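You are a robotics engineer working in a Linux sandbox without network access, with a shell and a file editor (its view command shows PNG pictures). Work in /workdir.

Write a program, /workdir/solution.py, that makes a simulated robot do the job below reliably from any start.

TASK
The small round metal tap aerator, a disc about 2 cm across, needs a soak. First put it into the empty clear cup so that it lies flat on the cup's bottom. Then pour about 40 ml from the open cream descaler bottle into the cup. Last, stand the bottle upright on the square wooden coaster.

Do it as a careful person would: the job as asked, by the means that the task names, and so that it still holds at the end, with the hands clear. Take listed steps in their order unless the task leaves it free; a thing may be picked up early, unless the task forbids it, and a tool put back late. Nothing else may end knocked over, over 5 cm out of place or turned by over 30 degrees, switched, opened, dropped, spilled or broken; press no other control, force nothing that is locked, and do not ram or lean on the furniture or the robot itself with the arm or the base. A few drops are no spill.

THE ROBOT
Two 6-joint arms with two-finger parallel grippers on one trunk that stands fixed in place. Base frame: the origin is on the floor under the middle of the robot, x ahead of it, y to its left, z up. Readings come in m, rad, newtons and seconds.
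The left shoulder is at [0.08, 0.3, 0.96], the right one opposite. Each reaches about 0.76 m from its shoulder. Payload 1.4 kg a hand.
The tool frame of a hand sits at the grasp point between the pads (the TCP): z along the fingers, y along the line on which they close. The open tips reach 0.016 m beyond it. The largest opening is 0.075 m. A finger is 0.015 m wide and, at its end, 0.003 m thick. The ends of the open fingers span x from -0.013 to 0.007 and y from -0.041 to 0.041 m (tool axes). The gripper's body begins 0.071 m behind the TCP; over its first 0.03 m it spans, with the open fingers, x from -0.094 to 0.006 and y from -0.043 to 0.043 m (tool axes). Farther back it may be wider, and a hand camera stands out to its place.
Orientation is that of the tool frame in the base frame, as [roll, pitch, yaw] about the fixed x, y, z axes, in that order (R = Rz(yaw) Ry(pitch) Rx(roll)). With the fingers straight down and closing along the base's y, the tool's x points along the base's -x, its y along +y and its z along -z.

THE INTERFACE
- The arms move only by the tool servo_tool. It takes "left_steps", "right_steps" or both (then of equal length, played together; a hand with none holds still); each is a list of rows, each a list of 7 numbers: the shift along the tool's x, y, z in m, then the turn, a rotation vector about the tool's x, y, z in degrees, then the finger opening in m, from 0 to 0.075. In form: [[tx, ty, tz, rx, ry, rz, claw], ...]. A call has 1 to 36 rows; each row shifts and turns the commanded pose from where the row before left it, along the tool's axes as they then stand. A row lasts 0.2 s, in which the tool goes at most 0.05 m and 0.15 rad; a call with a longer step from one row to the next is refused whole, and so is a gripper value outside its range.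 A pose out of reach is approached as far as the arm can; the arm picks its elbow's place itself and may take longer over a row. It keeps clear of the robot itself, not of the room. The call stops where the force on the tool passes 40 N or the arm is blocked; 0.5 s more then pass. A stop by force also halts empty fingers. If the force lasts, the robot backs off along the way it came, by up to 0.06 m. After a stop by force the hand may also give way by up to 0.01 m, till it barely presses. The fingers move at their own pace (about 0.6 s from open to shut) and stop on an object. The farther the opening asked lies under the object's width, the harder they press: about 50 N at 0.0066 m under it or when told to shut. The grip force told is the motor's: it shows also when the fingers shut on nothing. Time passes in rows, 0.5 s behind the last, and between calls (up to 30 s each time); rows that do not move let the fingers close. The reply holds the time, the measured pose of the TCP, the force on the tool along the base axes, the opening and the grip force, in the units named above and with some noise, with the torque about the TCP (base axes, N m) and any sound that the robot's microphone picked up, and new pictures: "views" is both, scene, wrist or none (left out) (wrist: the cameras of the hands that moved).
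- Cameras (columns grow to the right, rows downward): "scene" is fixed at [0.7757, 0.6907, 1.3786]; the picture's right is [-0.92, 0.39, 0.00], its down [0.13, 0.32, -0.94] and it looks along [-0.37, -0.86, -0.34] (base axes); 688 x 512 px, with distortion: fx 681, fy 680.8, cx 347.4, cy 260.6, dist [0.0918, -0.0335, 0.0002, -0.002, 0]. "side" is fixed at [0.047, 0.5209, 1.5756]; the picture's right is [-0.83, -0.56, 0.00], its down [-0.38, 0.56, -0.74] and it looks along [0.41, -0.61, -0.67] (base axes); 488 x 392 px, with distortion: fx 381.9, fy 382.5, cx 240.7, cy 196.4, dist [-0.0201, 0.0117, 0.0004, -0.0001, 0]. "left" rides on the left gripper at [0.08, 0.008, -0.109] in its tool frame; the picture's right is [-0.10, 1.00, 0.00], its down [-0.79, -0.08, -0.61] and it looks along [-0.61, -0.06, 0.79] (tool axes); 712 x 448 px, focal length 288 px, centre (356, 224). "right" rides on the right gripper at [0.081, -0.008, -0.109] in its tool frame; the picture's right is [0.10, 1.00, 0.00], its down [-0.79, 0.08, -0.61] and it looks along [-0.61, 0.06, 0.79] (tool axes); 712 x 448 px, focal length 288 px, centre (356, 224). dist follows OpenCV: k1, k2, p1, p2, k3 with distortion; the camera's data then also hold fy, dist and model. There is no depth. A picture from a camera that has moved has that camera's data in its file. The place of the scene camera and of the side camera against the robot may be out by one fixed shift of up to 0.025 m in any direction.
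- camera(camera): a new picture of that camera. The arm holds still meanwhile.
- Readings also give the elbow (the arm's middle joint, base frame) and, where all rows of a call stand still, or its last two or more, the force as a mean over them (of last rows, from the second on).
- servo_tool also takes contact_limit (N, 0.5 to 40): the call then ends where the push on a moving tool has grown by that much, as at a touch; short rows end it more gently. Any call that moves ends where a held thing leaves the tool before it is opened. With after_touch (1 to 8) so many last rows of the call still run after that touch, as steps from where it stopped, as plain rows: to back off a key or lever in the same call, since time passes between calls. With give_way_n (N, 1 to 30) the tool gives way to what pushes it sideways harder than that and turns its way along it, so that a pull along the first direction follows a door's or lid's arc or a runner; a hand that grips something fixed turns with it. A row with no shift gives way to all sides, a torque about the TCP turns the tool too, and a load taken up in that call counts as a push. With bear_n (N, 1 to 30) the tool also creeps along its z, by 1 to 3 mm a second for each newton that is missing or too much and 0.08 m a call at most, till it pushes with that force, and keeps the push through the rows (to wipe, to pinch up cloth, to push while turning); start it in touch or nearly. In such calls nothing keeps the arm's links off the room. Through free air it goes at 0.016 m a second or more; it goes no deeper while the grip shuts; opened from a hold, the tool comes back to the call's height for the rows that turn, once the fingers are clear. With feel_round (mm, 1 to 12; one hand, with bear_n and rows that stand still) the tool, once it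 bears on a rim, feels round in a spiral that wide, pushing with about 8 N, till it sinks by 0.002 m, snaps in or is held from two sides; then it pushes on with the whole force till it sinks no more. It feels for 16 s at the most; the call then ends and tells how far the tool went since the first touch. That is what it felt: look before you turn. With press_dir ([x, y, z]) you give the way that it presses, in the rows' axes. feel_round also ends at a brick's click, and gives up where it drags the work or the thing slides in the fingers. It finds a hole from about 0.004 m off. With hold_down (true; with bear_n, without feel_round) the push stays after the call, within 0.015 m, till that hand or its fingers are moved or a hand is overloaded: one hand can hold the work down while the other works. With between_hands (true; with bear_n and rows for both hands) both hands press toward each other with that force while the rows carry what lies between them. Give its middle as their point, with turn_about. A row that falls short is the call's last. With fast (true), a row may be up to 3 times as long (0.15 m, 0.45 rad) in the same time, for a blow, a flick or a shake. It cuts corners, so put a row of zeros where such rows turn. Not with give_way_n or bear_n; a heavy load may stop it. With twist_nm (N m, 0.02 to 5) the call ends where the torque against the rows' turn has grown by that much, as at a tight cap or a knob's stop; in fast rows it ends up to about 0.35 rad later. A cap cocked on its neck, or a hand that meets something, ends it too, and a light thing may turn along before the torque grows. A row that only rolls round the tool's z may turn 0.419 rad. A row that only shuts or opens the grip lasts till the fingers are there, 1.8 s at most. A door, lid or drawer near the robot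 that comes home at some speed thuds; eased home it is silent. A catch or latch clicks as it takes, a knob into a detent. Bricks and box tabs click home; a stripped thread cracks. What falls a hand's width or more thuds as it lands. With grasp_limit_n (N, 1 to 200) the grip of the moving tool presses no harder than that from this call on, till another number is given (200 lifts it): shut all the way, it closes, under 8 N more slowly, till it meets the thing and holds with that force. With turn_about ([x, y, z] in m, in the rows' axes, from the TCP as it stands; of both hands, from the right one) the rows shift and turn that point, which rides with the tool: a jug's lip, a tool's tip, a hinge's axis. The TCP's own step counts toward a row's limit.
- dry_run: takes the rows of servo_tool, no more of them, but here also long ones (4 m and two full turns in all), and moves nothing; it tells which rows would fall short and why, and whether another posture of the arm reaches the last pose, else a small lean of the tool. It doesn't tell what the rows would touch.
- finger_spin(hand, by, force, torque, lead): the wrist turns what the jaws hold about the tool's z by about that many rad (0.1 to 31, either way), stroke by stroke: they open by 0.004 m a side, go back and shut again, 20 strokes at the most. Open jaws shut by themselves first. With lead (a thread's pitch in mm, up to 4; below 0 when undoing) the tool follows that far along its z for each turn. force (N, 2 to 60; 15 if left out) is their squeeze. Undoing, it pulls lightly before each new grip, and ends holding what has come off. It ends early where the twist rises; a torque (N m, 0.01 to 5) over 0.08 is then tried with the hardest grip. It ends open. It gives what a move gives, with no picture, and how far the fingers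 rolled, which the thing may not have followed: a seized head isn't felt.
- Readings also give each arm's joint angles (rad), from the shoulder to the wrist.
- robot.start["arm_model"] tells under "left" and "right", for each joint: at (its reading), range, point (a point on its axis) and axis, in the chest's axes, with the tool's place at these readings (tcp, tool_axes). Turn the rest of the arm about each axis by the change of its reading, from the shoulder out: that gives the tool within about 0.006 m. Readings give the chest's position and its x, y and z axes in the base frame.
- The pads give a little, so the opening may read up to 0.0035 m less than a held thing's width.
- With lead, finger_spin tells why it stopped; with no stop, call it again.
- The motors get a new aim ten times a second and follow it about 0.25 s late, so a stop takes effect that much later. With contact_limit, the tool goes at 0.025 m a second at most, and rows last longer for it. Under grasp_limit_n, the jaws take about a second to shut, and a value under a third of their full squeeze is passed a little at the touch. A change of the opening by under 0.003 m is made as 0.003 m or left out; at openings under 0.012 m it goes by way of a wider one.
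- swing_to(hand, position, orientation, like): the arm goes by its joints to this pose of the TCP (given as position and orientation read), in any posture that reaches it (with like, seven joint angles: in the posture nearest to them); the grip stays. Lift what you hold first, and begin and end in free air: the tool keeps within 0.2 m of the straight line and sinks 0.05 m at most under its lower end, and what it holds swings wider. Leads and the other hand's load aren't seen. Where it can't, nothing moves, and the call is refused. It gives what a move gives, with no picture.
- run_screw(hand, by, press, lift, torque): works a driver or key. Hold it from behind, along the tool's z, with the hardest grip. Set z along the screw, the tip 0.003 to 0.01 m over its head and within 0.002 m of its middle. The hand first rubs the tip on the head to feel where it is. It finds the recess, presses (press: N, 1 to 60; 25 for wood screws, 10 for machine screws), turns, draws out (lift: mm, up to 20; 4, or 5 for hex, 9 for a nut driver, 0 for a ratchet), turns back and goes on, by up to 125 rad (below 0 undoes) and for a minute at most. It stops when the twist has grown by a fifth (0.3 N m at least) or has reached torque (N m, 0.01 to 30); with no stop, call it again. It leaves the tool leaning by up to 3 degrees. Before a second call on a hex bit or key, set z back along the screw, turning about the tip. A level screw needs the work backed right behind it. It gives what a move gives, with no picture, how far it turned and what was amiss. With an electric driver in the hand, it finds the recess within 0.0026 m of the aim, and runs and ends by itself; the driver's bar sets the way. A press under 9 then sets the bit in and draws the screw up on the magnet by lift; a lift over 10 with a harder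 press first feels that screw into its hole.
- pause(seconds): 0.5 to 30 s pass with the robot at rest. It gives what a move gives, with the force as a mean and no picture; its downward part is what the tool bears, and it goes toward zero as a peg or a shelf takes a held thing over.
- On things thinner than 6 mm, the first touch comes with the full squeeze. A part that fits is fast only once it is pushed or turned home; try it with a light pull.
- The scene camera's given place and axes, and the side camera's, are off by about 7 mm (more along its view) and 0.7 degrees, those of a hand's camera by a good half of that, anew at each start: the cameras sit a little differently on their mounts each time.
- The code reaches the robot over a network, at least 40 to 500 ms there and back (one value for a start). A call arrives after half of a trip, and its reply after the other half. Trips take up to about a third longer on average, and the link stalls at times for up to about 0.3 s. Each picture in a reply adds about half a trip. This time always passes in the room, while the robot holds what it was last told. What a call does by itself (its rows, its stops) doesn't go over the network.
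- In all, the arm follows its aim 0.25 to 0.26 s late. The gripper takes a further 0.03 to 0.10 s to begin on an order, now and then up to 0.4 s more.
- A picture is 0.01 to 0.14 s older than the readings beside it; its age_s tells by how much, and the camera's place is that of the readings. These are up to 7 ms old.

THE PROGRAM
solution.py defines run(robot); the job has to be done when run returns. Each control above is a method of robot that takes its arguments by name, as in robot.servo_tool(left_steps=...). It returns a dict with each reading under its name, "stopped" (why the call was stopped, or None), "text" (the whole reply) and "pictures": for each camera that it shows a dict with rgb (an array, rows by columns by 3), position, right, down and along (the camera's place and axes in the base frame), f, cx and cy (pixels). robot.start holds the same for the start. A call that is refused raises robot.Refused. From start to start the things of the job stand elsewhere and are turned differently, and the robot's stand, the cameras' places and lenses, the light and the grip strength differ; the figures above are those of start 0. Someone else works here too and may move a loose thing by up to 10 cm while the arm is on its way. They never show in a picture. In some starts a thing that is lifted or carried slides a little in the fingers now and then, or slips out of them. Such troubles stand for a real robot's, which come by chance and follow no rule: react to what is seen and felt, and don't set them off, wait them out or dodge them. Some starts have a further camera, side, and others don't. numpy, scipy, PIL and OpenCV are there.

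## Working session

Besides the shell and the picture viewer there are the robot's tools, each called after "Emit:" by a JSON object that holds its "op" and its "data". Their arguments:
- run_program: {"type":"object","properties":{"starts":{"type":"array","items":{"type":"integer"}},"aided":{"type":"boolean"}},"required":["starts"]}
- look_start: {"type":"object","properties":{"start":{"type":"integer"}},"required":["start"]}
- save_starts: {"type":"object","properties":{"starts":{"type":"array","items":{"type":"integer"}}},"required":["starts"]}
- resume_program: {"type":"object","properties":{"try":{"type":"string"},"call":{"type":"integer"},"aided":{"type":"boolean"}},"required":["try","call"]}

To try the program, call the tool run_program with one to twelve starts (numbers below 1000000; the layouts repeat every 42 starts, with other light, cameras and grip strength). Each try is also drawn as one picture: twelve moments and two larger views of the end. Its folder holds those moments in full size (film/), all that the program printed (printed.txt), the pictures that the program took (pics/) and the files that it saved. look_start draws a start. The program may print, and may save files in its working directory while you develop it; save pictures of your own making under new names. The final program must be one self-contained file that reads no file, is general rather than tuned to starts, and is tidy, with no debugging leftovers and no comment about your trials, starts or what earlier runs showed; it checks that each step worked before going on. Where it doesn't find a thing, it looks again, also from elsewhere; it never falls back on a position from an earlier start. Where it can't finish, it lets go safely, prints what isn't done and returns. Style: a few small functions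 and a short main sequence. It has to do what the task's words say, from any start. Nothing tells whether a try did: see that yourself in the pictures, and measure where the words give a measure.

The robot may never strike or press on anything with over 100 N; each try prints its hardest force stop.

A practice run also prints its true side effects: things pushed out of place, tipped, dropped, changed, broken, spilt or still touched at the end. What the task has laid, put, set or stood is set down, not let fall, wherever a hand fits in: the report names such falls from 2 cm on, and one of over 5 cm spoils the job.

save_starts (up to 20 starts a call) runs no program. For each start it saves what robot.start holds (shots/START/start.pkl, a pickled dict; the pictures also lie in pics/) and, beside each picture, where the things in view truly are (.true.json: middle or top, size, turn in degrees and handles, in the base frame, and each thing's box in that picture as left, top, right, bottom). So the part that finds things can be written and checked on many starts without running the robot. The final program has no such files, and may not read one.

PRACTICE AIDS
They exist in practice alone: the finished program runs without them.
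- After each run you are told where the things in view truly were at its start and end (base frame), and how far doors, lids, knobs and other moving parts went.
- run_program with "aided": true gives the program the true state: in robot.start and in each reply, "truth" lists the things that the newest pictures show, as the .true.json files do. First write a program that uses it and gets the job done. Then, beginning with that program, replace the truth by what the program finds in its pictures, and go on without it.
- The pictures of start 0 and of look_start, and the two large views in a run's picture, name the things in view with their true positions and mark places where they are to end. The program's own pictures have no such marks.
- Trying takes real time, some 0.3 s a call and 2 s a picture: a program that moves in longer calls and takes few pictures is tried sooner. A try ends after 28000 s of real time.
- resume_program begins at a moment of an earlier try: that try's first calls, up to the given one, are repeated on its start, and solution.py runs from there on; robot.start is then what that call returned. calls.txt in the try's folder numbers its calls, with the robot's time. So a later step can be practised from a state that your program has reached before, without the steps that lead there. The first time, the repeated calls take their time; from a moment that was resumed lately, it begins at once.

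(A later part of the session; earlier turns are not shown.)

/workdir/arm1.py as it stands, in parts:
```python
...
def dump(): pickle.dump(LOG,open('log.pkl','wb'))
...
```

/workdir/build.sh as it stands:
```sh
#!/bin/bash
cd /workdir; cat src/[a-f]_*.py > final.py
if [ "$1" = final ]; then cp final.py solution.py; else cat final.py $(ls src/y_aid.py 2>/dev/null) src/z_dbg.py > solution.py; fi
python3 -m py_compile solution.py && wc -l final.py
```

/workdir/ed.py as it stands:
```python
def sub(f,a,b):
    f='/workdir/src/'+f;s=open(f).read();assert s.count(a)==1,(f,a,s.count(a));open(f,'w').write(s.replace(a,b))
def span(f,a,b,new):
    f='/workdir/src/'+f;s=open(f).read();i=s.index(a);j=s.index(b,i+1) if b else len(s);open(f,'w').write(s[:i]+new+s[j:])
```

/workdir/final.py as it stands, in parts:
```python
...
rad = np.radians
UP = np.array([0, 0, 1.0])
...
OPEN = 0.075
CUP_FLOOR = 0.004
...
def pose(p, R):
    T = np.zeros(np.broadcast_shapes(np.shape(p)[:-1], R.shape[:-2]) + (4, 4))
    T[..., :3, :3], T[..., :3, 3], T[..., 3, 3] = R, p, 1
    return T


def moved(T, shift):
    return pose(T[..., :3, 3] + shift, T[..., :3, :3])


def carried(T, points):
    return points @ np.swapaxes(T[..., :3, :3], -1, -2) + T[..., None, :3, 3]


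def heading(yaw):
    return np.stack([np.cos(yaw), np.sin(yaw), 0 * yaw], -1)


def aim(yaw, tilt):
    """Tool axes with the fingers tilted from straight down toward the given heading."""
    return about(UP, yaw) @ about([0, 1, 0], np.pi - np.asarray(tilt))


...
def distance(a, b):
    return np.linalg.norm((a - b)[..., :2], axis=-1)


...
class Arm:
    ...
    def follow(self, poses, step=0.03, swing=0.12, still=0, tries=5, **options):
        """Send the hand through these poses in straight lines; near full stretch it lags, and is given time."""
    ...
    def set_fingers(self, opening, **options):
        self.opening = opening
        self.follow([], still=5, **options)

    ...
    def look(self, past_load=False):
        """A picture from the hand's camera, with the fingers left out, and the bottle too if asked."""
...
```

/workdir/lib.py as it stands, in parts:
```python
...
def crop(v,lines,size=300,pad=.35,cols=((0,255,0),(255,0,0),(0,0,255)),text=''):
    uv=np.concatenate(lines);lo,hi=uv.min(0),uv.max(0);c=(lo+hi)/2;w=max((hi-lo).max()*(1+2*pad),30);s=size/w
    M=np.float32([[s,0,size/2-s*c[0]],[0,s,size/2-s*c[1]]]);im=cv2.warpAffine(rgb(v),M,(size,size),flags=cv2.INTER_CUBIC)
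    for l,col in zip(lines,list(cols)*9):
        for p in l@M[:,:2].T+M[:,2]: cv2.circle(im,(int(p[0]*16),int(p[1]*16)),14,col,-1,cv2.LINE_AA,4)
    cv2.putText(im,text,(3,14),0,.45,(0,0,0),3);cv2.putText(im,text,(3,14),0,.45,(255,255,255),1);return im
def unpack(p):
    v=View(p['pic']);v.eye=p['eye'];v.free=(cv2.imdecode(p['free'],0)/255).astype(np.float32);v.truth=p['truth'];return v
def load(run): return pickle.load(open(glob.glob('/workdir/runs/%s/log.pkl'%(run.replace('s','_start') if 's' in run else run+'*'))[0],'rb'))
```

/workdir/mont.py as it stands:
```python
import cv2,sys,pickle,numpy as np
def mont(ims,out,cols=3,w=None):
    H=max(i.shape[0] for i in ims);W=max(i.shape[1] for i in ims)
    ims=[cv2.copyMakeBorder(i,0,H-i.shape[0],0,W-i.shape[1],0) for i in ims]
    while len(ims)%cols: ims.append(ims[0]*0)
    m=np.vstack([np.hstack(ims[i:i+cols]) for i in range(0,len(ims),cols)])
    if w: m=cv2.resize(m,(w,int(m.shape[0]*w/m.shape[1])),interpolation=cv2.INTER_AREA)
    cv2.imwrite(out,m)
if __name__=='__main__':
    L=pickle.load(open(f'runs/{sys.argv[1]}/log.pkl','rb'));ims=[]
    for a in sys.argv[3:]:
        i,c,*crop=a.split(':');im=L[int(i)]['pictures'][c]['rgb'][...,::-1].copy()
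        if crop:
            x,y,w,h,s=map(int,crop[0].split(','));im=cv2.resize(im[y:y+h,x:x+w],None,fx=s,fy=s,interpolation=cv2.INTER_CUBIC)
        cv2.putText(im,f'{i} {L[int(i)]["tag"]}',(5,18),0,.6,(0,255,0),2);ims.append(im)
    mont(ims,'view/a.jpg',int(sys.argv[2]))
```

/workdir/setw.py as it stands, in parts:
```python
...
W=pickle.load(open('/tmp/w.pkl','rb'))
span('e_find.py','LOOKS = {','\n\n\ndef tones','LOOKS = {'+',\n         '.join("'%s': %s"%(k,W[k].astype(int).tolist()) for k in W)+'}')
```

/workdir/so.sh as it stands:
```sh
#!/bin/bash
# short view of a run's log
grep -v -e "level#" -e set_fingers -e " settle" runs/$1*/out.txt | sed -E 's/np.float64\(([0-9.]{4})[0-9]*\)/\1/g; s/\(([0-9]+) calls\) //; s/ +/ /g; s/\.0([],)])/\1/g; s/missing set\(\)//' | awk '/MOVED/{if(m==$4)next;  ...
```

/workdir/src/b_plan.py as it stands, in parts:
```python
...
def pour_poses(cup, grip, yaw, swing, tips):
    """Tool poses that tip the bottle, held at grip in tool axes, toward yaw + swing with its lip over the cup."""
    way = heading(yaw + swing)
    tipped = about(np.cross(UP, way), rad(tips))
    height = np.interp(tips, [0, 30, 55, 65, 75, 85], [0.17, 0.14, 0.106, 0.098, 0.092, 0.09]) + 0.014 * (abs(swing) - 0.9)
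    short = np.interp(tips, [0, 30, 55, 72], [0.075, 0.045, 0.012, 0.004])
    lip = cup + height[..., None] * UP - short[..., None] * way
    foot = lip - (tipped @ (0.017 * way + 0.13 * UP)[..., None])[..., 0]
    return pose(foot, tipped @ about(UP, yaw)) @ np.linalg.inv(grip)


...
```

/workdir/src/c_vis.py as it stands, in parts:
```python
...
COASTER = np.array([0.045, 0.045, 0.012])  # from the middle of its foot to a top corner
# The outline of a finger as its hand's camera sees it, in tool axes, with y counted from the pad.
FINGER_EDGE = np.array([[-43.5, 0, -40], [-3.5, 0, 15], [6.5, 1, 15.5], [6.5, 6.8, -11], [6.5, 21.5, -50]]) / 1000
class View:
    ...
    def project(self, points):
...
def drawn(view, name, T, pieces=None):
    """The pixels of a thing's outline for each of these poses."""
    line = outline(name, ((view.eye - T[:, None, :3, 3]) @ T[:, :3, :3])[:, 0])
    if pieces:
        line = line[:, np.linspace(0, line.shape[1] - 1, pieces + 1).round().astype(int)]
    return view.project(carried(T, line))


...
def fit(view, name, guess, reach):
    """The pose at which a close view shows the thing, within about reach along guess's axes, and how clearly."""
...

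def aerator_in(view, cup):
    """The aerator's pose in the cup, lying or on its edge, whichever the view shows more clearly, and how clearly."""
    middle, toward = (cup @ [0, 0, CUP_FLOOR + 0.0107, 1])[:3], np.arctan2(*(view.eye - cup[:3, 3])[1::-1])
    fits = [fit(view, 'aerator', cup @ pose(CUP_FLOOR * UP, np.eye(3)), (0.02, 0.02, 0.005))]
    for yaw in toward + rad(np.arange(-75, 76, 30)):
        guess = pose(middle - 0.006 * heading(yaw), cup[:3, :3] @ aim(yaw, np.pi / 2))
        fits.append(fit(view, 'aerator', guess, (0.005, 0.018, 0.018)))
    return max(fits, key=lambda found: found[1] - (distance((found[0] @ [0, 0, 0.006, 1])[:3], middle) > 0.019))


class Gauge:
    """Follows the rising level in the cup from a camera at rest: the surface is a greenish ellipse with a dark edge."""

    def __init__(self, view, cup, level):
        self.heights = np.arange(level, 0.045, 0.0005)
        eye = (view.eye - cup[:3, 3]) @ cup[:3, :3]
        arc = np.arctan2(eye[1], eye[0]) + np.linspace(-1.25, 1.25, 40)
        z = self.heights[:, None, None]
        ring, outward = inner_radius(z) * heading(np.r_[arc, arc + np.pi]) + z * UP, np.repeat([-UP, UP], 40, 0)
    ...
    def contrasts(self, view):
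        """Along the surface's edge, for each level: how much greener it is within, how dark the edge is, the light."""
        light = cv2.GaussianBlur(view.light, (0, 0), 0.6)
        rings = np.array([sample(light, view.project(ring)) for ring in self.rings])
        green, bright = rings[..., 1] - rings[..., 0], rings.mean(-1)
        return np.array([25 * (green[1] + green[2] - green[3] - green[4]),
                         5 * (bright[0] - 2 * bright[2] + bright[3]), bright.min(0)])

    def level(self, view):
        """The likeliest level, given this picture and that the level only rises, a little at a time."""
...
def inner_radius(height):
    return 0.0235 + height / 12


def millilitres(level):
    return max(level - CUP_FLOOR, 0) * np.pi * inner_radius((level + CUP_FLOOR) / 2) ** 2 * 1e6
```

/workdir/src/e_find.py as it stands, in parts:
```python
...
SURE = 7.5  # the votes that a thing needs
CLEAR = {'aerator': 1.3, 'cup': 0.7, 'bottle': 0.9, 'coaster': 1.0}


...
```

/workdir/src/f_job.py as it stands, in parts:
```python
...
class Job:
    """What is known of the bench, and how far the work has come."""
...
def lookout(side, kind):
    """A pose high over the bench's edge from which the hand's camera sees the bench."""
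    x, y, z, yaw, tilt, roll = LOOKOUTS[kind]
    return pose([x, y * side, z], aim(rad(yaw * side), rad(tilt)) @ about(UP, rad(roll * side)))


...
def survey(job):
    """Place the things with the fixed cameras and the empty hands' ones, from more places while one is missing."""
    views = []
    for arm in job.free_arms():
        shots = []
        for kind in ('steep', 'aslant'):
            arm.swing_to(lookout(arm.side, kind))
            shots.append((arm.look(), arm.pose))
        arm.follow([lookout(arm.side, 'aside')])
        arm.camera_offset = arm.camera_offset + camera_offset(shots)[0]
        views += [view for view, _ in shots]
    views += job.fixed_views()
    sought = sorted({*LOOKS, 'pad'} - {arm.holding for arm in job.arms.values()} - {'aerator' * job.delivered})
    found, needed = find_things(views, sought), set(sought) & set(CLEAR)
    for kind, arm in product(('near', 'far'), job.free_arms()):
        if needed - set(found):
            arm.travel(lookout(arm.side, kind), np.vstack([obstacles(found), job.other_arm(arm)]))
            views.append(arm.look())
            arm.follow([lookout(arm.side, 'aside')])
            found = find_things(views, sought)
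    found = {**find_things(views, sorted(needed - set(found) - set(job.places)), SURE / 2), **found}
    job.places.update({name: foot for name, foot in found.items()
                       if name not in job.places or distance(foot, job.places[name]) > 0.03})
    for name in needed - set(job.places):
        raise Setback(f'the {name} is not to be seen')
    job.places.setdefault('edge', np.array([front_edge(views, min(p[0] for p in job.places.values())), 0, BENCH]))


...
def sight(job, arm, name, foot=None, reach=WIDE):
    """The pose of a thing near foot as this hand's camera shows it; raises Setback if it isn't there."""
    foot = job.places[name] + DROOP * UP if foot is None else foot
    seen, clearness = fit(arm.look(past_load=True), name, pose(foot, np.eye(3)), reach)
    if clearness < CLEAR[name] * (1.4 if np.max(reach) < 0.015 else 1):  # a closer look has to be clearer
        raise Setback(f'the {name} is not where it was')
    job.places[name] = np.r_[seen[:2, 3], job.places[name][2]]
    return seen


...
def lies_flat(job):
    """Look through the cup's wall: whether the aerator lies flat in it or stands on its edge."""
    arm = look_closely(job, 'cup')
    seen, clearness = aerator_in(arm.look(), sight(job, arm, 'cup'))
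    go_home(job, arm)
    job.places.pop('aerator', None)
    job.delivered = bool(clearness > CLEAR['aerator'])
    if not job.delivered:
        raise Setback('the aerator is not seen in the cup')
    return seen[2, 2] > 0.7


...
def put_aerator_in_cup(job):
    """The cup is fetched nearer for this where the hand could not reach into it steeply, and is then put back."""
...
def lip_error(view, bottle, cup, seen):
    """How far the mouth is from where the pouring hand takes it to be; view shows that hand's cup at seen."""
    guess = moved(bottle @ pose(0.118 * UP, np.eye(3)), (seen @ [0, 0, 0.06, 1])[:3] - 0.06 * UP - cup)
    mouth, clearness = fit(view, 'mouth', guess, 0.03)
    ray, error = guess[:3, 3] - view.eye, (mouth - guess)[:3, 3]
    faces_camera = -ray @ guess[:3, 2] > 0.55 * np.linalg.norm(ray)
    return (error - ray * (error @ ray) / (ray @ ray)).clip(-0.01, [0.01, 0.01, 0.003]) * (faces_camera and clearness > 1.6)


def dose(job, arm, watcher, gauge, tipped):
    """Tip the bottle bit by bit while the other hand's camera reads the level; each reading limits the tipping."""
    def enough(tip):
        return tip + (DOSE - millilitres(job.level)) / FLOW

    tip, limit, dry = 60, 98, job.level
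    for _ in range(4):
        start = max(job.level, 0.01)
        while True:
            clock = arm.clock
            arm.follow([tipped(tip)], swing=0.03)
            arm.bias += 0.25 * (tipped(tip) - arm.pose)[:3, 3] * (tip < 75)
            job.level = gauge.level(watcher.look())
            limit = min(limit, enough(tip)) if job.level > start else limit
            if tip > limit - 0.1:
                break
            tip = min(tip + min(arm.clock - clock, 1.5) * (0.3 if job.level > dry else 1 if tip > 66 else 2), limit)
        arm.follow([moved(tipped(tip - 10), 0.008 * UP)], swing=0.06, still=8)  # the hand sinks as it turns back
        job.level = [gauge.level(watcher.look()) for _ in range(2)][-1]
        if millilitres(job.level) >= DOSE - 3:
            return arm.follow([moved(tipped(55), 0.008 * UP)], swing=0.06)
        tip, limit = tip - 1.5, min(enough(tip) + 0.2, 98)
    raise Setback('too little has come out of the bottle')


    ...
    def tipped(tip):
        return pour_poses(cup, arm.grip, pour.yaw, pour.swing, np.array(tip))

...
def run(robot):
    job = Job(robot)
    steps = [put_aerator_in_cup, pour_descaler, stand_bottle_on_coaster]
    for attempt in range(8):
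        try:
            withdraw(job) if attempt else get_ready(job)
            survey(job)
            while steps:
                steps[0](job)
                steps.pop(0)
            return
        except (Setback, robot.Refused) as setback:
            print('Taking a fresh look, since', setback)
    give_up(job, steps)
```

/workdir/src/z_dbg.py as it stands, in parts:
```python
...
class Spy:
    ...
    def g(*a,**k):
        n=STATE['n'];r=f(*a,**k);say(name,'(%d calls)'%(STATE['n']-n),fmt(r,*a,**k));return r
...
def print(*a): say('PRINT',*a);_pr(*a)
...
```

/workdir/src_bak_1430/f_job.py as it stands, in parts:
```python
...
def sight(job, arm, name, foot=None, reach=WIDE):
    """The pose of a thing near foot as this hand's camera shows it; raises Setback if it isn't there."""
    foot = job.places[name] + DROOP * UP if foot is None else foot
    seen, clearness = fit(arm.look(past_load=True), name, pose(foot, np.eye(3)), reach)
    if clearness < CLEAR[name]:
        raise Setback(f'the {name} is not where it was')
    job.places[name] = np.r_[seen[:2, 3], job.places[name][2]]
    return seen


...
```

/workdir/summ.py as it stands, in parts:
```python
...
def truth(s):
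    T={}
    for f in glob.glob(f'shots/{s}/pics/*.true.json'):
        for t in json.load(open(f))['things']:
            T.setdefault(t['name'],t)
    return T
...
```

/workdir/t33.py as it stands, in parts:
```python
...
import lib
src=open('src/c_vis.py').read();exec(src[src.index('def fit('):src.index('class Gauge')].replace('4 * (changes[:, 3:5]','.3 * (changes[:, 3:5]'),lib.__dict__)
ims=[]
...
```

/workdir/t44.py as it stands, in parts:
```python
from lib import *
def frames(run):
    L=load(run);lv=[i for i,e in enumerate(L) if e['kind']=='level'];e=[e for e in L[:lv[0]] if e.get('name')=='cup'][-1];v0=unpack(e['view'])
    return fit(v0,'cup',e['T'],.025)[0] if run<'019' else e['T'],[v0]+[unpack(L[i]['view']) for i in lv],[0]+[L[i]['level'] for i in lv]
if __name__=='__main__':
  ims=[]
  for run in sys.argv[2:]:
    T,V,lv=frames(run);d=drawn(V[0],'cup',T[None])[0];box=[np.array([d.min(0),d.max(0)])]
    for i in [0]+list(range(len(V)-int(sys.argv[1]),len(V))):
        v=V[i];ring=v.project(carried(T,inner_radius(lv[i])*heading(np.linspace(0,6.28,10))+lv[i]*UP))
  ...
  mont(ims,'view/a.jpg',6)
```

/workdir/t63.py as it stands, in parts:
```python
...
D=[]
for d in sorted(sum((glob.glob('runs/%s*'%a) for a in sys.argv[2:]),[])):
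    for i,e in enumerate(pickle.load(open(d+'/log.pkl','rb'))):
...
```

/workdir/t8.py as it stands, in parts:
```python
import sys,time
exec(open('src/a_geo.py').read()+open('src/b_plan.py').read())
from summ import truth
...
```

```bash
cd /workdir; cat > t68.py <<'EOF'
from lib import *
import lib
from multiprocessing import Pool
if not os.path.exists('/tmp/aer.pkl'):
    D=[]
    for d in sorted(glob.glob('runs/0[124]*')):
        if not os.path.exists(d+'/log.pkl') or d[5:8] not in('013','021','022','024','025','026','027','045','048'): continue
        L=pickle.load(open(d+'/log.pkl','rb'));n=d[6:].replace('_start','s')
        for i,e in enumerate(L):
            if e.get('kind')!='fit': continue
            t=e['view']['truth'];a=t.get('aerator')
            if not a or 'cup' not in t: continue
            inside=np.hypot(*np.subtract(a['centre'],t['cup']['centre'])[:2])<.025
            if e['name']=='aerator' and e['reach']==(.02,.02,.005) and d[5:8]>'044': D.append(('flat',n+'#%d'%i,e['view'],e['guess']@pose(-CUP_FLOOR*UP,np.eye(3))))
            if e['name']=='cup' and e['c']>1.2 and inside and 60<a['tilt']<120 and a['centre'][2]<.92 and (d[5:8] not in('021','022') or i%3==0): D.append(('edge',n+'#%d'%i,e['view'],e['T']))
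            if e['name']=='cup' and e['c']>1.2 and not inside and d[5:8]>'044' and np.ndim(e['reach']) and i<12: D.append(('empty',n+'#%d'%i,e['view'],e['T']))
    pickle.dump(D,open('/tmp/aer.pkl','wb'))
D=pickle.load(open('/tmp/aer.pkl','rb'))
def both(view,cup):
    middle, toward = (cup @ [0, 0, CUP_FLOOR + 0.0107, 1])[:3], np.arctan2(*(view.eye - cup[:3, 3])[1::-1])
    F=fit(view, 'aerator', cup @ pose(CUP_FLOOR * UP, np.eye(3)), (0.02, 0.02, 0.005));fits=[]
    for yaw in toward + rad(np.arange(-75, 76, 30)):
        guess = pose(middle - 0.006 * heading(yaw), cup[:3, :3] @ aim(yaw, np.pi / 2))
        fits.append(fit(view, 'aerator', guess, (0.005, 0.018, 0.018)))
    return F[1],max(f[1] - (distance((f[0] @ [0, 0, 0.006, 1])[:3], middle) > 0.019) for f in fits)
def one(k):
    kind,n,p,cup=D[k];v=unpack(p);a=both(v,cup);px=drawn(v,'cup',cup[None])[0].round().astype(np.int32)
    cv2.polylines(v.free,[px[:13],px[24:37]],False,0,7);return a+both(v,cup)
R=np.array(Pool(2).map(one,range(len(D))));K=np.array([d[0] for d in D]);P=lambda x:np.percentile(x,[0,10,50,90,100]).round(2)
for kind in('flat','edge','empty'):
    r=R[K==kind];print(kind,len(r))
    for j,nm in((0,'plain'),(2,'masked')): print('  ',nm,'flat',P(r[:,j]),'edge',P(r[:,j+1]),'diff',P(r[:,j]-r[:,j+1]))
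print([(D[i][1],R[i,2:].round(1).tolist()) for i in range(len(D)) if K[i]=='edge' and R[i,3]-R[i,2]<.4 or K[i]=='flat' and R[i,2]-R[i,3]<.4])
EOF
time timeout 570 python3 t68.py
```

```text
Traceback (most recent call last):
  File "/workdir/t68.py", line 14, in <module>
    if e['name']=='aerator' and e['reach']==(.02,.02,.005) and d[5:8]>'044': D.append(('flat',n+'#%d'%i,e['view'],e['guess']@pose(-CUP_FLOOR*UP,np.eye(3))))
                                ~^^^^^^^^^
KeyError: 'reach'

real	0m0.460s
user	0m0.536s
sys	0m0.104s
```

```bash
cd /workdir; sed -i "s/e\['reach'\]==(.02/e.get('reach')==(.02/" t68.py; time timeout 570 python3 t68.py
```

```text
flat 41
   plain flat [1.18 2.04 2.56 2.98 3.28] edge [0.91 1.16 1.3  1.49 1.68] diff [-0.24  0.66  1.26  1.63  1.76]
   masked flat [1.18 2.04 2.56 2.98 3.28] edge [0.72 1.04 1.27 1.49 1.68] diff [0.14 0.66 1.31 1.63 1.76]
edge 20
   plain flat [0.75 0.92 1.38 2.12 2.22] edge [1.55 1.9  2.2  2.75 3.01] diff [-1.44 -1.24 -0.88 -0.46 -0.24]
   masked flat [0.66 0.79 1.36 2.12 2.22] edge [1.55 1.9  2.2  2.75 3.01] diff [-1.44 -1.32 -0.88 -0.46 -0.44]
empty 24
   plain flat [0.06 0.16 0.52 0.78 0.82] edge [0.42 0.51 0.96 1.15 1.23] diff [-0.88 -0.69 -0.43 -0.15 -0.06]
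   masked flat [0.13 0.17 0.5  0.76 0.82] edge [0.16 0.22 0.56 0.98 1.05] diff [-0.83 -0.49 -0.17  0.23  0.33]
[('48s15#36', [1.2, 1.0]), ('48s15#71', [1.3, 1.0]), ('48s3#13', [2.0, 1.7])]
real	0m52.729s
user	1m36.745s
sys	0m1.072s
```

```bash
cd /workdir; python3 - <<'EOF'
from ed import *
span('c_vis.py','def aerator_in(','class Gauge','''def aerator_in(view, cup):
    """The aerator's pose in the cup, lying or on its edge, whichever the view shows more clearly, and how clearly."""
    middle, toward = (cup @ [0, 0, CUP_FLOOR + 0.0107, 1])[:3], np.arctan2(*(view.eye - cup[:3, 3])[1::-1])
    wall = drawn(view, 'cup', cup[None])[0].round().astype(np.int32)
    cv2.polylines(view.free, [wall[:13], wall[24:37]], False, 0, 7)
    fits = [fit(view, 'aerator', cup @ pose(CUP_FLOOR * UP, np.eye(3)), (0.02, 0.02, 0.005))]
    for yaw in toward + rad(np.arange(-75, 76, 30)):
        guess = pose(middle - 0.006 * heading(yaw), cup[:3, :3] @ aim(yaw, np.pi / 2))
        seen, clearness = fit(view, 'aerator', guess, (0.005, 0.018, 0.018))
        if distance((seen @ [0, 0, 0.006, 1])[:3], middle) < 0.019:
            fits.append((seen, clearness - 0.2))  # of several fits, one is often good by chance
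    return max(fits, key=lambda found: found[1])


''')
sub('e_find.py',"CLEAR = {'aerator': 1.3, 'cup': 0.7, 'bottle': 0.9, 'coaster': 1.0}\n",'')
sub('c_vis.py','''# The outline of a finger''','''# How clearly a close view has to show a thing.
CLEAR = {'aerator': 1.7, 'aerator in cup': 1.0, 'cup': 0.85, 'bottle': 1.1, 'held bottle': 0.9, 'mouth': 1.6, 'coaster': 1.2}
# The outline of a finger''')
sub('f_job.py',"""    if clearness < CLEAR[name] * (1.4 if np.max(reach) < 0.015 else 1):  # a closer look has to be clearer
""","""    if clearness < CLEAR[name]:
""")
sub('f_job.py',"bool(clearness > CLEAR['aerator'])","bool(clearness > CLEAR['aerator in cup'])")
sub('f_job.py',"set(sought) & set(CLEAR)","set(sought) & {'aerator', 'cup', 'bottle', 'coaster'}")
sub('f_job.py',"""    faces_camera = -ray @ guess[:3, 2] > 0.55 * np.linalg.norm(ray)
    return (error - ray * (error @ ray) / (ray @ ray)).clip(-0.01, [0.01, 0.01, 0.003]) * (faces_camera and clearness > 1.6)
""","""    if clearness < CLEAR['mouth'] or -ray @ guess[:3, 2] < 0.55 * np.linalg.norm(ray):  # it has to face the camera
        return np.zeros(3)
    return (error - ray * (error @ ray) / (ray @ ray)).clip(-0.01, [0.01, 0.01, 0.003])
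""")
sub('b_plan.py','[0.075, 0.045, 0.012, 0.004]','[0.075, 0.045, 0.011, 0.001]')
sub('f_job.py','for attempt in range(8):','for attempt in range(10):')
EOF
for s in 14 13 16 3 15 17 19; do echo -n "== $s: "; grep "level#" runs/048_start$s/out.txt | tr -d "[],'" | awk '$6>0{printf "%s/%s/%s:%d ", $(NF-1),$NF,$8,$6}'; echo; done; grep -h "lip_error" runs/048*/out.txt | cut -c30- | tr '\n' ' '
```

```text
== 14: 80.80/79.51/79:0 82.30/81.11/81:18 82.60/81.56/81:21 82.96/81.67/81:24 83.26/81.94/82:28 83.59/82.05/82:32 83.98/82.86/83:33 84.28/83.13/83:38 84.41/83.32/83:45 74.41/75.09/75:48 74.41/75.09/75:48 
== 13: 85.80/84.35/80:20 86.07/84.51/80:22 86.34/85.14/81:27 86.61/85.18/81:31 86.85/85.43/81:32 87.12/85.90/82:38 87.31/85.90/82:42 77.31/77.40/73:45 77.31/77.40/73:45 
== 16: 81.00/80.26/80:0 82.95/81.99/82:22 83.40/82.54/82:25 83.85/83.33/83:24 84.30/83.32/83:42 74.30/74.41/74:45 74.30/74.41/74:45 
== 3: 78.00/76.92/79:0 78.45/77.58/80:0 78.90/78.15/81:19 79.35/78.15/81:23 79.80/78.90/81:25 80.25/79.30/82:28 80.70/80.00/83:29 81.07/80.29/83:40 71.07/71.68/74:45 71.07/71.68/74:45 
== 15: 79.80/78.89/80:0 80.07/79.37/80:8 80.37/79.40/80:10 80.67/79.98/81:18 80.94/79.98/81:19 81.24/80.45/81:22 81.51/80.66/82:26 81.81/80.66/82:27 82.11/81.11/82:27 82.38/81.32/82:27 82.68/81.66/82:27 82.94/82.34/83:29 72.94/73.03/74:30 72.94/73.03/74:30 81.44/80.72/82:39 71.44/71.43/72:39 71.44/71.43/72:39 
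== 17: 78.60/77.90/79:0 78.87/77.90/79:7 79.14/78.28/80:7 79.41/78.68/80:9 79.68/78.76/80:25 79.95/78.99/80:24 80.22/79.59/81:27 80.49/79.59/81:28 80.76/80.13/82:30 81.03/80.13/82:32 81.23/80.53/82:34 71.23/71.99/73:36 71.23/71.99/73:36 79.73/78.68/80:36 80.18/79.22/81:36 80.45/79.41/81:36 80.72/79.95/81:36 80.99/79.95/81:36 81.26/80.56/82:36 81.56/80.78/82:39 71.56/72.28/74:41 71.56/72.28/74:41 
== 19: 79.50/78.72/81:0 79.95/79.40/82:8 80.40/79.71/82:11 80.85/80.01/82:13 81.30/80.48/83:28 81.75/81.21/83:30 82.20/81.37/84:30 82.54/82.00/84:39 72.54/72.64/75:41 72.54/72.64/75:42 
 [-10.   -3.1   1.2]  [-0. -0. -0.]  [-0.  0.  0.]  [ 0. -0. -0.]  [-0.  0. -0.]  [ 0.5 -0.1  3. ]  [-4.   3.   0.4]  [ 0. -0. -0.]  [0.6 0.2 2. ]  [-4.4 -1.9  3. ]  [-3.8 -0.6  0.9] 
```

```bash
cd /workdir; python3 t44.py 11 048s15; cat > t69.py <<'EOF'
from t44 import *
for run in sys.argv[1:]:
    T,V,lv=frames(run);g=Gauge(V[0],T,CUP_FLOOR);print(run,'ml   ',' '.join('%3d'%millilitres(h) for h in g.heights[14:64:2]))
    for k,v in enumerate(V[1:]):
        ref=g.earlier[0];l=g.level(v)
        if k>=len(V)-9:
            ch=g.contrasts(v)-ref;green,dark=np.tanh(ch[:2])*(abs(ch[2])<.5);ev=.2*green[:,:40].mean(1)+.8*green[:,40:].mean(1)+.4*dark.mean(1)
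            print('%2d %2d %4.0f '%(k+1,v.truth['bottle']['tilt'],millilitres(l)),' '.join('%3d'%(100*e) for e in ev[14:64:2]))
EOF
python3 t69.py 048s15
```

```text
048s15 ml     12  14  16  18  20  22  24  26  28  30  32  34  36  38  40  42  44  46  48  50  52  54  57  59  61
22 82   27  -32 -23 -10  10  36  57  71  78  74  62  42  24  10   0  -8 -10  -6   0   5   6   5   0  -8 -14 -14
23 82   27  -22 -19 -15  -2  21  47  67  80  77  66  50  31  16   2  -8  -8  -1   8  13  13  11   2  -9 -16 -19
24 83   29  -46 -49 -46 -36 -24  -9  13  45  71  77  71  66  58  43  18   2   1   5   7   7   6   1  -7 -12 -12
25 74   30  -33 -30 -28 -26 -23 -12  11  39  62  71  68  61  54  45  24   2  -3  -1   3   7  10   8   1  -2  -7
26 74   30  -26 -25 -29 -32 -31 -14  14  45  68  74  70  65  56  45  19  -3  -2   5   6   6  10   9   1  -6 -10
27 82   39  -34 -38 -35 -26 -20 -15  -9  -7  -7  -5   7  32  54  74  75  57  37  20  12  11  15  13   7   1  -3
28 72   39  -32 -36 -35 -30 -25 -18  -9  -7  -9  -9   6  35  58  76  76  56  34  21  15  15  15  11   6   3   0
29 72   39  -35 -36 -31 -22 -18 -15 -11  -9 -11  -9   4  32  56  75  75  55  33  24  17  15  15  11   3  -1  -4
```

View /workdir/view/a.jpg

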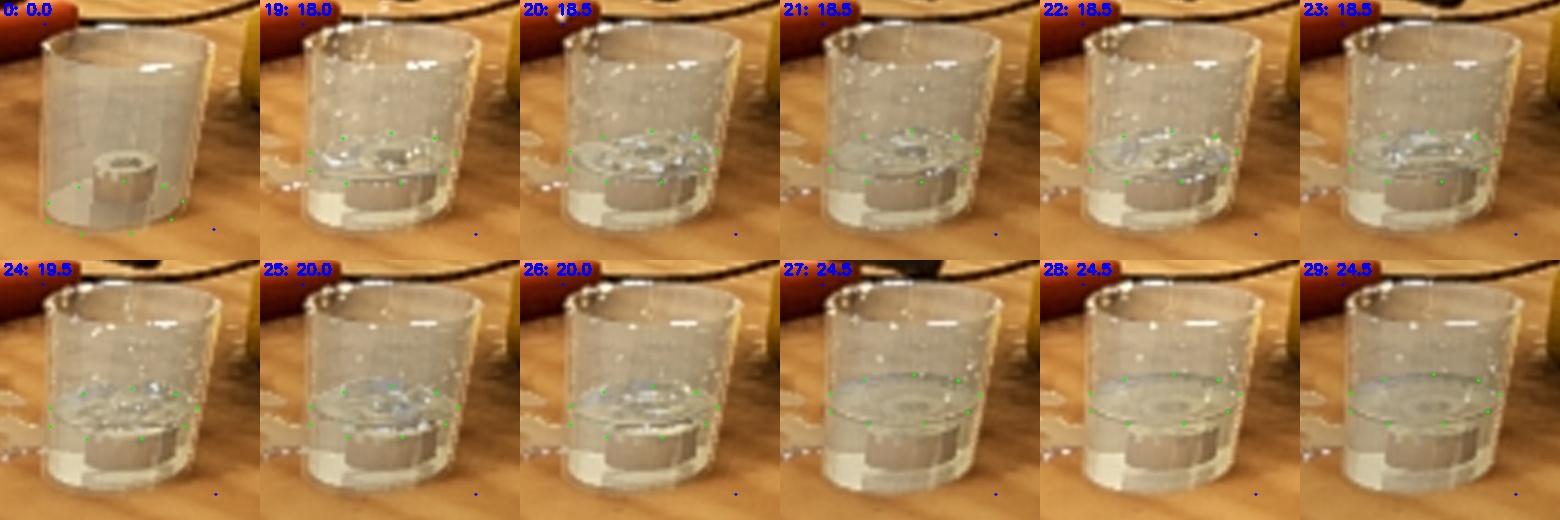

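```bash
cd /workdir; cat > t70.py <<'EOF'
from t44 import *
ims=[]
for d in sorted(glob.glob('runs/%s*'%sys.argv[1])):
    run=d[5:].replace('_start','s')
    try: T,V,lv=frames(run)
    except IndexError: continue
    d=drawn(V[0],'cup',T[None])[0];box=np.array([d.min(0),d.max(0)]);v=V[-1];ring=v.project(carried(T,inner_radius(lv[-1])*heading(np.linspace(0,6.28,10))+lv[-1]*UP))
    ims.append(cv2.putText(crop(v,[ring,box],size=340,pad=.6)[::-1,::-1].copy(),'%s %d ml'%(run[3:],millilitres(lv[-1])),(3,16),0,.6,(255,0,0),2))
mont(ims,'view/a.jpg',4)
EOF
python3 t70.py 048
```

```text
(no output)
```

View /workdir/view/a.jpg

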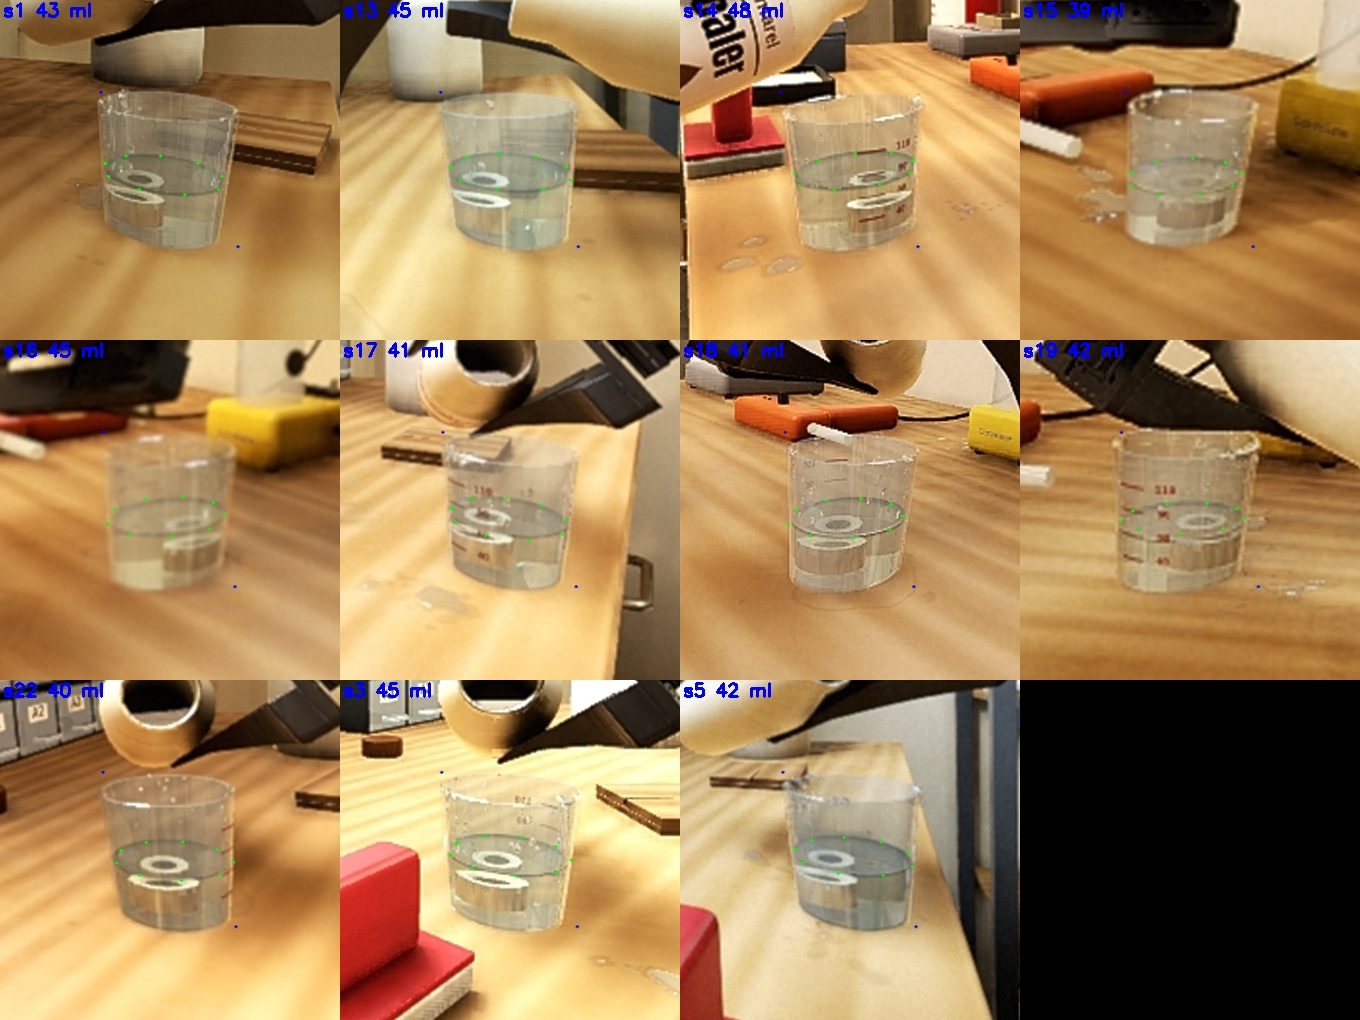

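```bash
cd /workdir; python3 - <<'EOF'
from ed import *
sub('f_job.py','''            limit = min(limit, enough(tip)) if job.level > start else limit
''','''            limit = min(limit, enough(tip) - 0.15) if job.level > start else limit  # a churning surface reads low
''')
sub('f_job.py','''        arm.follow([moved(tipped(tip - 10), 0.008 * UP)], swing=0.06, still=8)  # the hand sinks as it turns back
        job.level = [gauge.level(watcher.look()) for _ in range(2)][-1]
''','''        arm.follow([moved(tipped(tip - 10), 0.008 * UP)], swing=0.06)  # the hand sinks as it turns back
        for _ in range(3):
            job.robot.pause(seconds=2.5)
            job.level = gauge.level(watcher.look())
''')
sub('f_job.py','''            clock = arm.clock
            arm.follow([tipped(tip)], swing=0.03)''','''            clock = arm.clock
            arm.follow([tipped(tip)], swing=0.03)''')
sub('f_job.py','min(enough(tip) + 0.2, 98)','min(enough(tip) + 0.1, 98)')
sub('c_vis.py',"'aerator': 1.7,","'aerator': 1.4,")
EOF
grep -h -B1 "aerator is not where" runs/04[58]*/out.txt | cut -c1-100; for r in 013_start1 021_start12 022_start12 024_start2 025_start2 026_start2 027_start12; do echo "$r: $(head -1 runs/$r/calls.txt) | $(tail -1 runs/$r/calls.txt)"; grep -i "let_go\|MOVED aerator" runs/$r/out.txt | head -2 | cut -c1-150; done
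```

```text
013_start1: 1 4.2 s servo_tool | 159 214.5 s servo_tool
021_start12: 1 3.8 s servo_tool | 119 173.0 s servo_tool
 18 104.9 MOVED aerator [0.517, -0.042, 0.915] [0.507, -0.034, 0.933] 90
 19 109.0 MOVED aerator [0.507, -0.034, 0.933] [0.443, 0.143, 1.047] 91
022_start12: 1 3.8 s servo_tool | 111 175.7 s servo_tool
 18 104.5 MOVED aerator [0.516, -0.042, 0.914] [0.506, -0.035, 0.93] 90
 19 105.2 MOVED aerator [0.506, -0.035, 0.93] [0.501, -0.032, 0.935] 90
024_start2: 1 3.4 s servo_tool | 59 121.1 s servo_tool
025_start2: 1 3.4 s servo_tool | 154 247.6 s servo_tool
 35 145.1 MOVED aerator [0.456, -0.053, 0.915] [0.448, -0.054, 0.914] 90
 52 167.8 MOVED aerator [0.449, -0.052, 0.915] [0.443, -0.049, 0.914] 90
026_start2: 1 3.4 s servo_tool | 78 146.7 s servo_tool
 30 137.3 MOVED aerator [0.454, -0.054, 0.916] [0.452, -0.056, 0.919] 115
 32 141.7 MOVED aerator [0.451, -0.057, 0.919] [0.437, -0.067, 0.91] 180
027_start12: 1 3.8 s servo_tool | 161 225.0 s servo_tool
 49 142.7 MOVED aerator [0.514, -0.044, 0.916] [0.509, -0.047, 0.915] 94
 73 169.7 MOVED aerator [0.51, -0.046, 0.916] [0.506, -0.048, 0.916] 97
```

```bash
cd /workdir; tail -5 runs/024_start2/out.txt | cut -c1-160; ls shots/2/pics; cat > src/y_aid.py <<'EOF'

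def run(robot):
    robot.start['pictures'] = {'scene': None}
    job = Job(robot)
    for arm in job.arms.values():
        arm.follow([moved(arm.pose, max(1.05 - arm.pose[2, 3], 0.001) * UP)], 0.01)
        arm.follow([lookout(arm.side, 'aside')])
        arm.set_fingers(OPEN)
    job.delivered = True
    survey(job)
    put_aerator_in_cup(job)
    print('end', TRUTH['aerator'], TRUTH['cup'])
EOF
./build.sh
```

```text
  File "solution.py", line 1110, in g
    n=STATE['n'];r=f(*a,**k);say(name,'(%d calls)'%(STATE['n']-n),fmt(r,*a,**k));return r
                                                                  ~~~^^^^^^^^^^
TypeError: <lambda>() got an unexpected keyword argument 'step'

000_left.json
000_left.png
000_left.true.json
000_right.json
000_right.png
000_right.true.json
000_scene.json
000_scene.png
000_scene.true.json
000_side.json
000_side.png
000_side.true.json
1273 final.py
```

Emit:
{"op": "resume_program", "data": {"try": "024_start2", "call": 59, "aided": true}}

```text
start 2: the program ran to its end; ended at 211 s after 33 calls; force stops 0; side effects: dose cup was pushed out of place; dose cup is still touched; picture: runs/049_start2/film.png
truly, at the start (base frame, m): tap aerator middle [0.484, 0.037, 0.906], turned 58.0 degrees; dosing cup middle [0.452, -0.062, 0.93], turned 83.0 degrees; descaler bottle middle [0.651, -0.279, 0.965], turned -108.0 degrees; split wooden coaster middle [0.481, -0.269, 0.906], turned -68.0 degrees; touch-up paint tray middle [0.48, 0.41, 0.91], turned -90.0 degrees; paint pad middle [0.48, 0.111, 0.927], turned -90.0 degrees; right tool drawer middle [0.586, -0.28, 0.761], slid to 0.0 (shut 0.0, open 0.336); left tool drawer middle [0.586, 0.38, 0.761], slid to 0.0 (shut 0.0, open 0.336); trimmer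 battery middle [0.53, 0.55, 0.932], turned -90.0 degrees; pressure sprayer middle [0.58, -0.51, 1.006], turned -90.0 degrees; glue gun middle [0.719, 0.3, 0.915], turned -90.0 degrees; sprayer vent key middle [0.626, -0.509, 1.056], slid to -0.0 (shut 0.0, open 0.003); sprayer pump handle middle [0.58, -0.509, 1.141], slid to -0.0 (shut 0.0, open 0.09); sprayer thumb trigger middle [0.58, -0.571, 1.105], slid to -0.0 (shut 0.0, open 0.003)
truly, at the end (base frame, m): tap aerator middle [0.305, -0.335, 1.102], turned -40.0 degrees; dosing cup middle [0.309, -0.334, 1.121], turned 77.0 degrees; descaler bottle middle [0.651, -0.279, 0.965], turned -108.0 degrees; split wooden coaster middle [0.481, -0.269, 0.906], turned -68.0 degrees; paint pad middle [0.48, 0.111, 0.927], turned -90.0 degrees; descaler cap middle [0.75, -0.08, 0.91], turned 0.0 degrees; lantern middle [0.82, 0.1, 0.966], turned 0.0 degrees; rechargeable battery middle [0.85, -0.02, 0.925], turned 0.0 degrees; sprayer pump handle middle [0.58, -0.509, 1.141], slid to -0.0 (shut 0.0, open 0.09); glue gun middle [0.719, 0.3, 0.915], turned -90.0 degrees; right tool drawer middle [0.586, -0.28, 0.761], slid to 0.0 (shut 0.0, open 0.336); pressure sprayer middle [0.58, -0.51, 1.006], turned -90.0 degrees; sprayer thumb trigger middle [0.58, -0.571, 1.105], slid to -0.0 (shut 0.0, open 0.003); sprayer vent key middle [0.626, -0.509, 1.056], slid to -0.0 (shut 0.0, open 0.003); glue gun cord middle [0.881, 0.212, 0.949]; pipe coupling middle [0.884, -0.224, 1.01], turned -90.0 degrees
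truly, parts that move: right tool drawer slides from 0 (shut) to 336 (open) mm: 0 at the start, 0 to 0 on the way, 0 at the end; left tool drawer slides from 0 (shut) to 336 (open) mm: 0 at the start, 0 to 0 on the way, 0 at the end; sprayer vent key slides from 0 (shut) to 3 (open) mm: -0 at the start, -0 to -0 on the way, -0 at the end; sprayer pump handle slides from 0 (shut) to 90 (open) mm: -0 at the start, -0 to -0 on the way, -0 at the end; sprayer thumb trigger slides from 0 (shut) to 3 (open) mm: -0 at the start, -0 to -0 on the way, -0 at the end; glue gun switch turns from 0 (shut) to 40 (open) degrees: -0 at the start, -0 to -0 on the way, -0 at the end; glue gun trigger slides from 0 (shut) to 14 (open) mm: -0 at the start, -0 to -0 on the way, -0 at the end
<run_path>.Setback: the cup is not where it was
```

```bash
cd /workdir; ./so.sh 049 150 | grep -v "aerator [01]\.[0-9]* moved" | tail -32
```

```text
 23 181.2 MOVED aerator [0.29, -0.197, 1.043] [0.303, -0.334, 1.101] 102
 23 181.2 MOVED cup [0.3, -0.197, 1.059] [0.307, -0.333, 1.119] 20
 23 181.2 survey#2 {'pad': (10, -24), 'pad end': (0.49, 0.123), 'coaster': (-1, 4), 'bottle': (44, -71), 'sprayer': (-10, 15), 'cap': (30, -25)} missi
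 24 187.2 travel left to [0.44 0.16 1.1 ] -19/30 err [0.4 0.3 8. ]
 26 190.4 survey#3 {'pad': (10, -24), 'pad end': (0.49, 0.123), 'coaster': (-1, -1), 'bottle': (44, -71), 'cap': (35, -25), 'sprayer': (-10, 10)} miss
 27 196.4 MOVED aerator [0.303, -0.334, 1.101] [0.437, -0.158, 1.062] 95
 27 196.4 MOVED cup [0.308, -0.332, 1.119] [0.445, -0.156, 1.079] 9
 27 196.4 travel right to [ 0.44 -0.16 1.1 ] 19/30 err [-1.1 -1.4 4.8]
 29 199.7 MOVED aerator [0.437, -0.158, 1.062] [0.305, -0.335, 1.103] 102
 29 199.7 MOVED cup [0.445, -0.156, 1.079] [0.309, -0.334, 1.121] 21
 29 199.7 survey#4 {'pad': (10, -24), 'pad end': (0.49, 0.123), 'coaster': (-1, -1), 'bottle': (44, -71), 'cap': (35, -25), 'sprayer': (-10, 10)} miss
 29 199.7 survey#5 {'cup': (156, 249)} 
 29 199.7 front_edge 0.408
 31 209.4 travel left to [ 0.53 -0.012 0.983] -69/48 err [ 1.4 1.8 11.5]
 33 209.4 fit#6 cup 0.65 moved [ -2.3 -2.6 -11.4] lean [-1.8 -5.9] vs truth [ 153.7 246.4 -184.4] tilt 21
 33 209.4 Traceback (most recent call last):
 File "solution.py", line 1362, in run
 try: _run(Spy(robot))
 ~~~~^^^^^^^^^^^^
 File "solution.py", line 1284, in run
 put_aerator_in_cup(job)
 ~~~~~~~~~~~~~~~~~~^^^^^
 File "solution.py", line 1137, in put_aerator_in_cup
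 elif not lies_flat(job):
 ~~~~~~~~~^^^^^
 File "solution.py", line 1101, in lies_flat
 seen, clearness = aerator_in(arm.look(), sight(job, arm, 'cup'))
 ~~~~~^^^^^^^^^^^^^^^^^
 File "solution.py", line 932, in sight
 raise Setback(f'the {name} is not where it was')
<run_path>.Setback: the cup is not where it was
```

```bash
cd /workdir; sed -i 's/^        arm.follow(\[moved(arm.pose, max/        arm.set_fingers(0)\n        arm.follow([moved(arm.pose, max/' src/y_aid.py; ./build.sh
```

```text
1273 final.py
```

Emit:
{"op": "resume_program", "data": {"try": "024_start2", "call": 59, "aided": true}}

```text
start 2: the program ran to its end; ended at 554 s after 225 calls; force stops 0; side effects: none; picture: runs/050_start2/film.png
truly, at the start (base frame, m): tap aerator middle [0.484, 0.037, 0.906], turned 58.0 degrees; dosing cup middle [0.452, -0.062, 0.93], turned 83.0 degrees; descaler bottle middle [0.651, -0.279, 0.965], turned -108.0 degrees; split wooden coaster middle [0.481, -0.269, 0.906], turned -68.0 degrees; touch-up paint tray middle [0.48, 0.41, 0.91], turned -90.0 degrees; paint pad middle [0.48, 0.111, 0.927], turned -90.0 degrees; right tool drawer middle [0.586, -0.28, 0.761], slid to 0.0 (shut 0.0, open 0.336); left tool drawer middle [0.586, 0.38, 0.761], slid to 0.0 (shut 0.0, open 0.336); trimmer battery middle [0.53, 0.55, 0.932], turned -90.0 degrees; pressure sprayer middle [0.58, -0.51, 1.006], turned -90.0 degrees; glue gun middle [0.719, 0.3, 0.915], turned -90.0 degrees; sprayer vent key middle [0.626, -0.509, 1.056], slid to -0.0 (shut 0.0, open 0.003); sprayer pump handle middle [0.58, -0.509, 1.141], slid to -0.0 (shut 0.0, open 0.09); sprayer thumb trigger middle [0.58, -0.571, 1.105], slid to -0.0 (shut 0.0, open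 0.003)
truly, at the end (base frame, m): tap aerator middle [0.418, -0.05, 0.91], turned -55.0 degrees; dosing cup middle [0.417, -0.049, 0.93], turned 79.0 degrees; descaler bottle middle [0.651, -0.279, 0.965], turned -108.0 degrees; split wooden coaster middle [0.481, -0.269, 0.906], turned -68.0 degrees; touch-up paint tray middle [0.48, 0.41, 0.91], turned -90.0 degrees; sprayer pump handle middle [0.58, -0.509, 1.141], slid to -0.0 (shut 0.0, open 0.09); paint pad middle [0.48, 0.111, 0.927], turned -90.0 degrees; pressure sprayer middle [0.58, -0.51, 1.006], turned -90.0 degrees; sprayer thumb trigger middle [0.58, -0.571, 1.105], slid to -0.0 (shut 0.0, open 0.003); trimmer battery middle [0.53, 0.55, 0.932], turned -90.0 degrees; sprayer vent key middle [0.626, -0.509, 1.056], slid to -0.0 (shut 0.0, open 0.003); soap bar middle [0.166, -0.736, 1.0], turned -177.0 degrees
truly, parts that move: right tool drawer slides from 0 (shut) to 336 (open) mm: 0 at the start, 0 to 0 on the way, 0 at the end; left tool drawer slides from 0 (shut) to 336 (open) mm: 0 at the start, 0 to 0 on the way, 0 at the end; sprayer vent key slides from 0 (shut) to 3 (open) mm: -0 at the start, -0 to -0 on the way, -0 at the end; sprayer pump handle slides from 0 (shut) to 90 (open) mm: -0 at the start, -0 to -0 on the way, -0 at the end; sprayer thumb trigger slides from 0 (shut) to 3 (open) mm: -0 at the start, -0 to -0 on the way, -0 at the end; lantern switch turns from 0 (shut) to 40 (open) degrees: 0 at the start, 0 to 0 on the way, 0 at the end; glue gun switch turns from 0 (shut) to 40 (open) degrees: -0 at the start, -0 to -0 on the way, -0 at the end; glue gun trigger slides from 0 (shut) to 14 (open) mm: -0 at the start, -0 to -0 on the way, -0 at the end
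end {'name': 'tap aerator', 'centre': [0.418, -0.05, 0.91], 'size': [0.022, 0.021, 0.012], 'yaw': -55.0, 'tilt': 180, 'foot_top_z': [0.904, 0.916]} {'name': 'dosing cup', 'centre': [0.417, -0.049, 0.93], 'size': [0.06, 0.057, 0.06], 'yaw': 79.0, 'tilt': 0, 'foot_top_z': [0.9, 0.96]}
```

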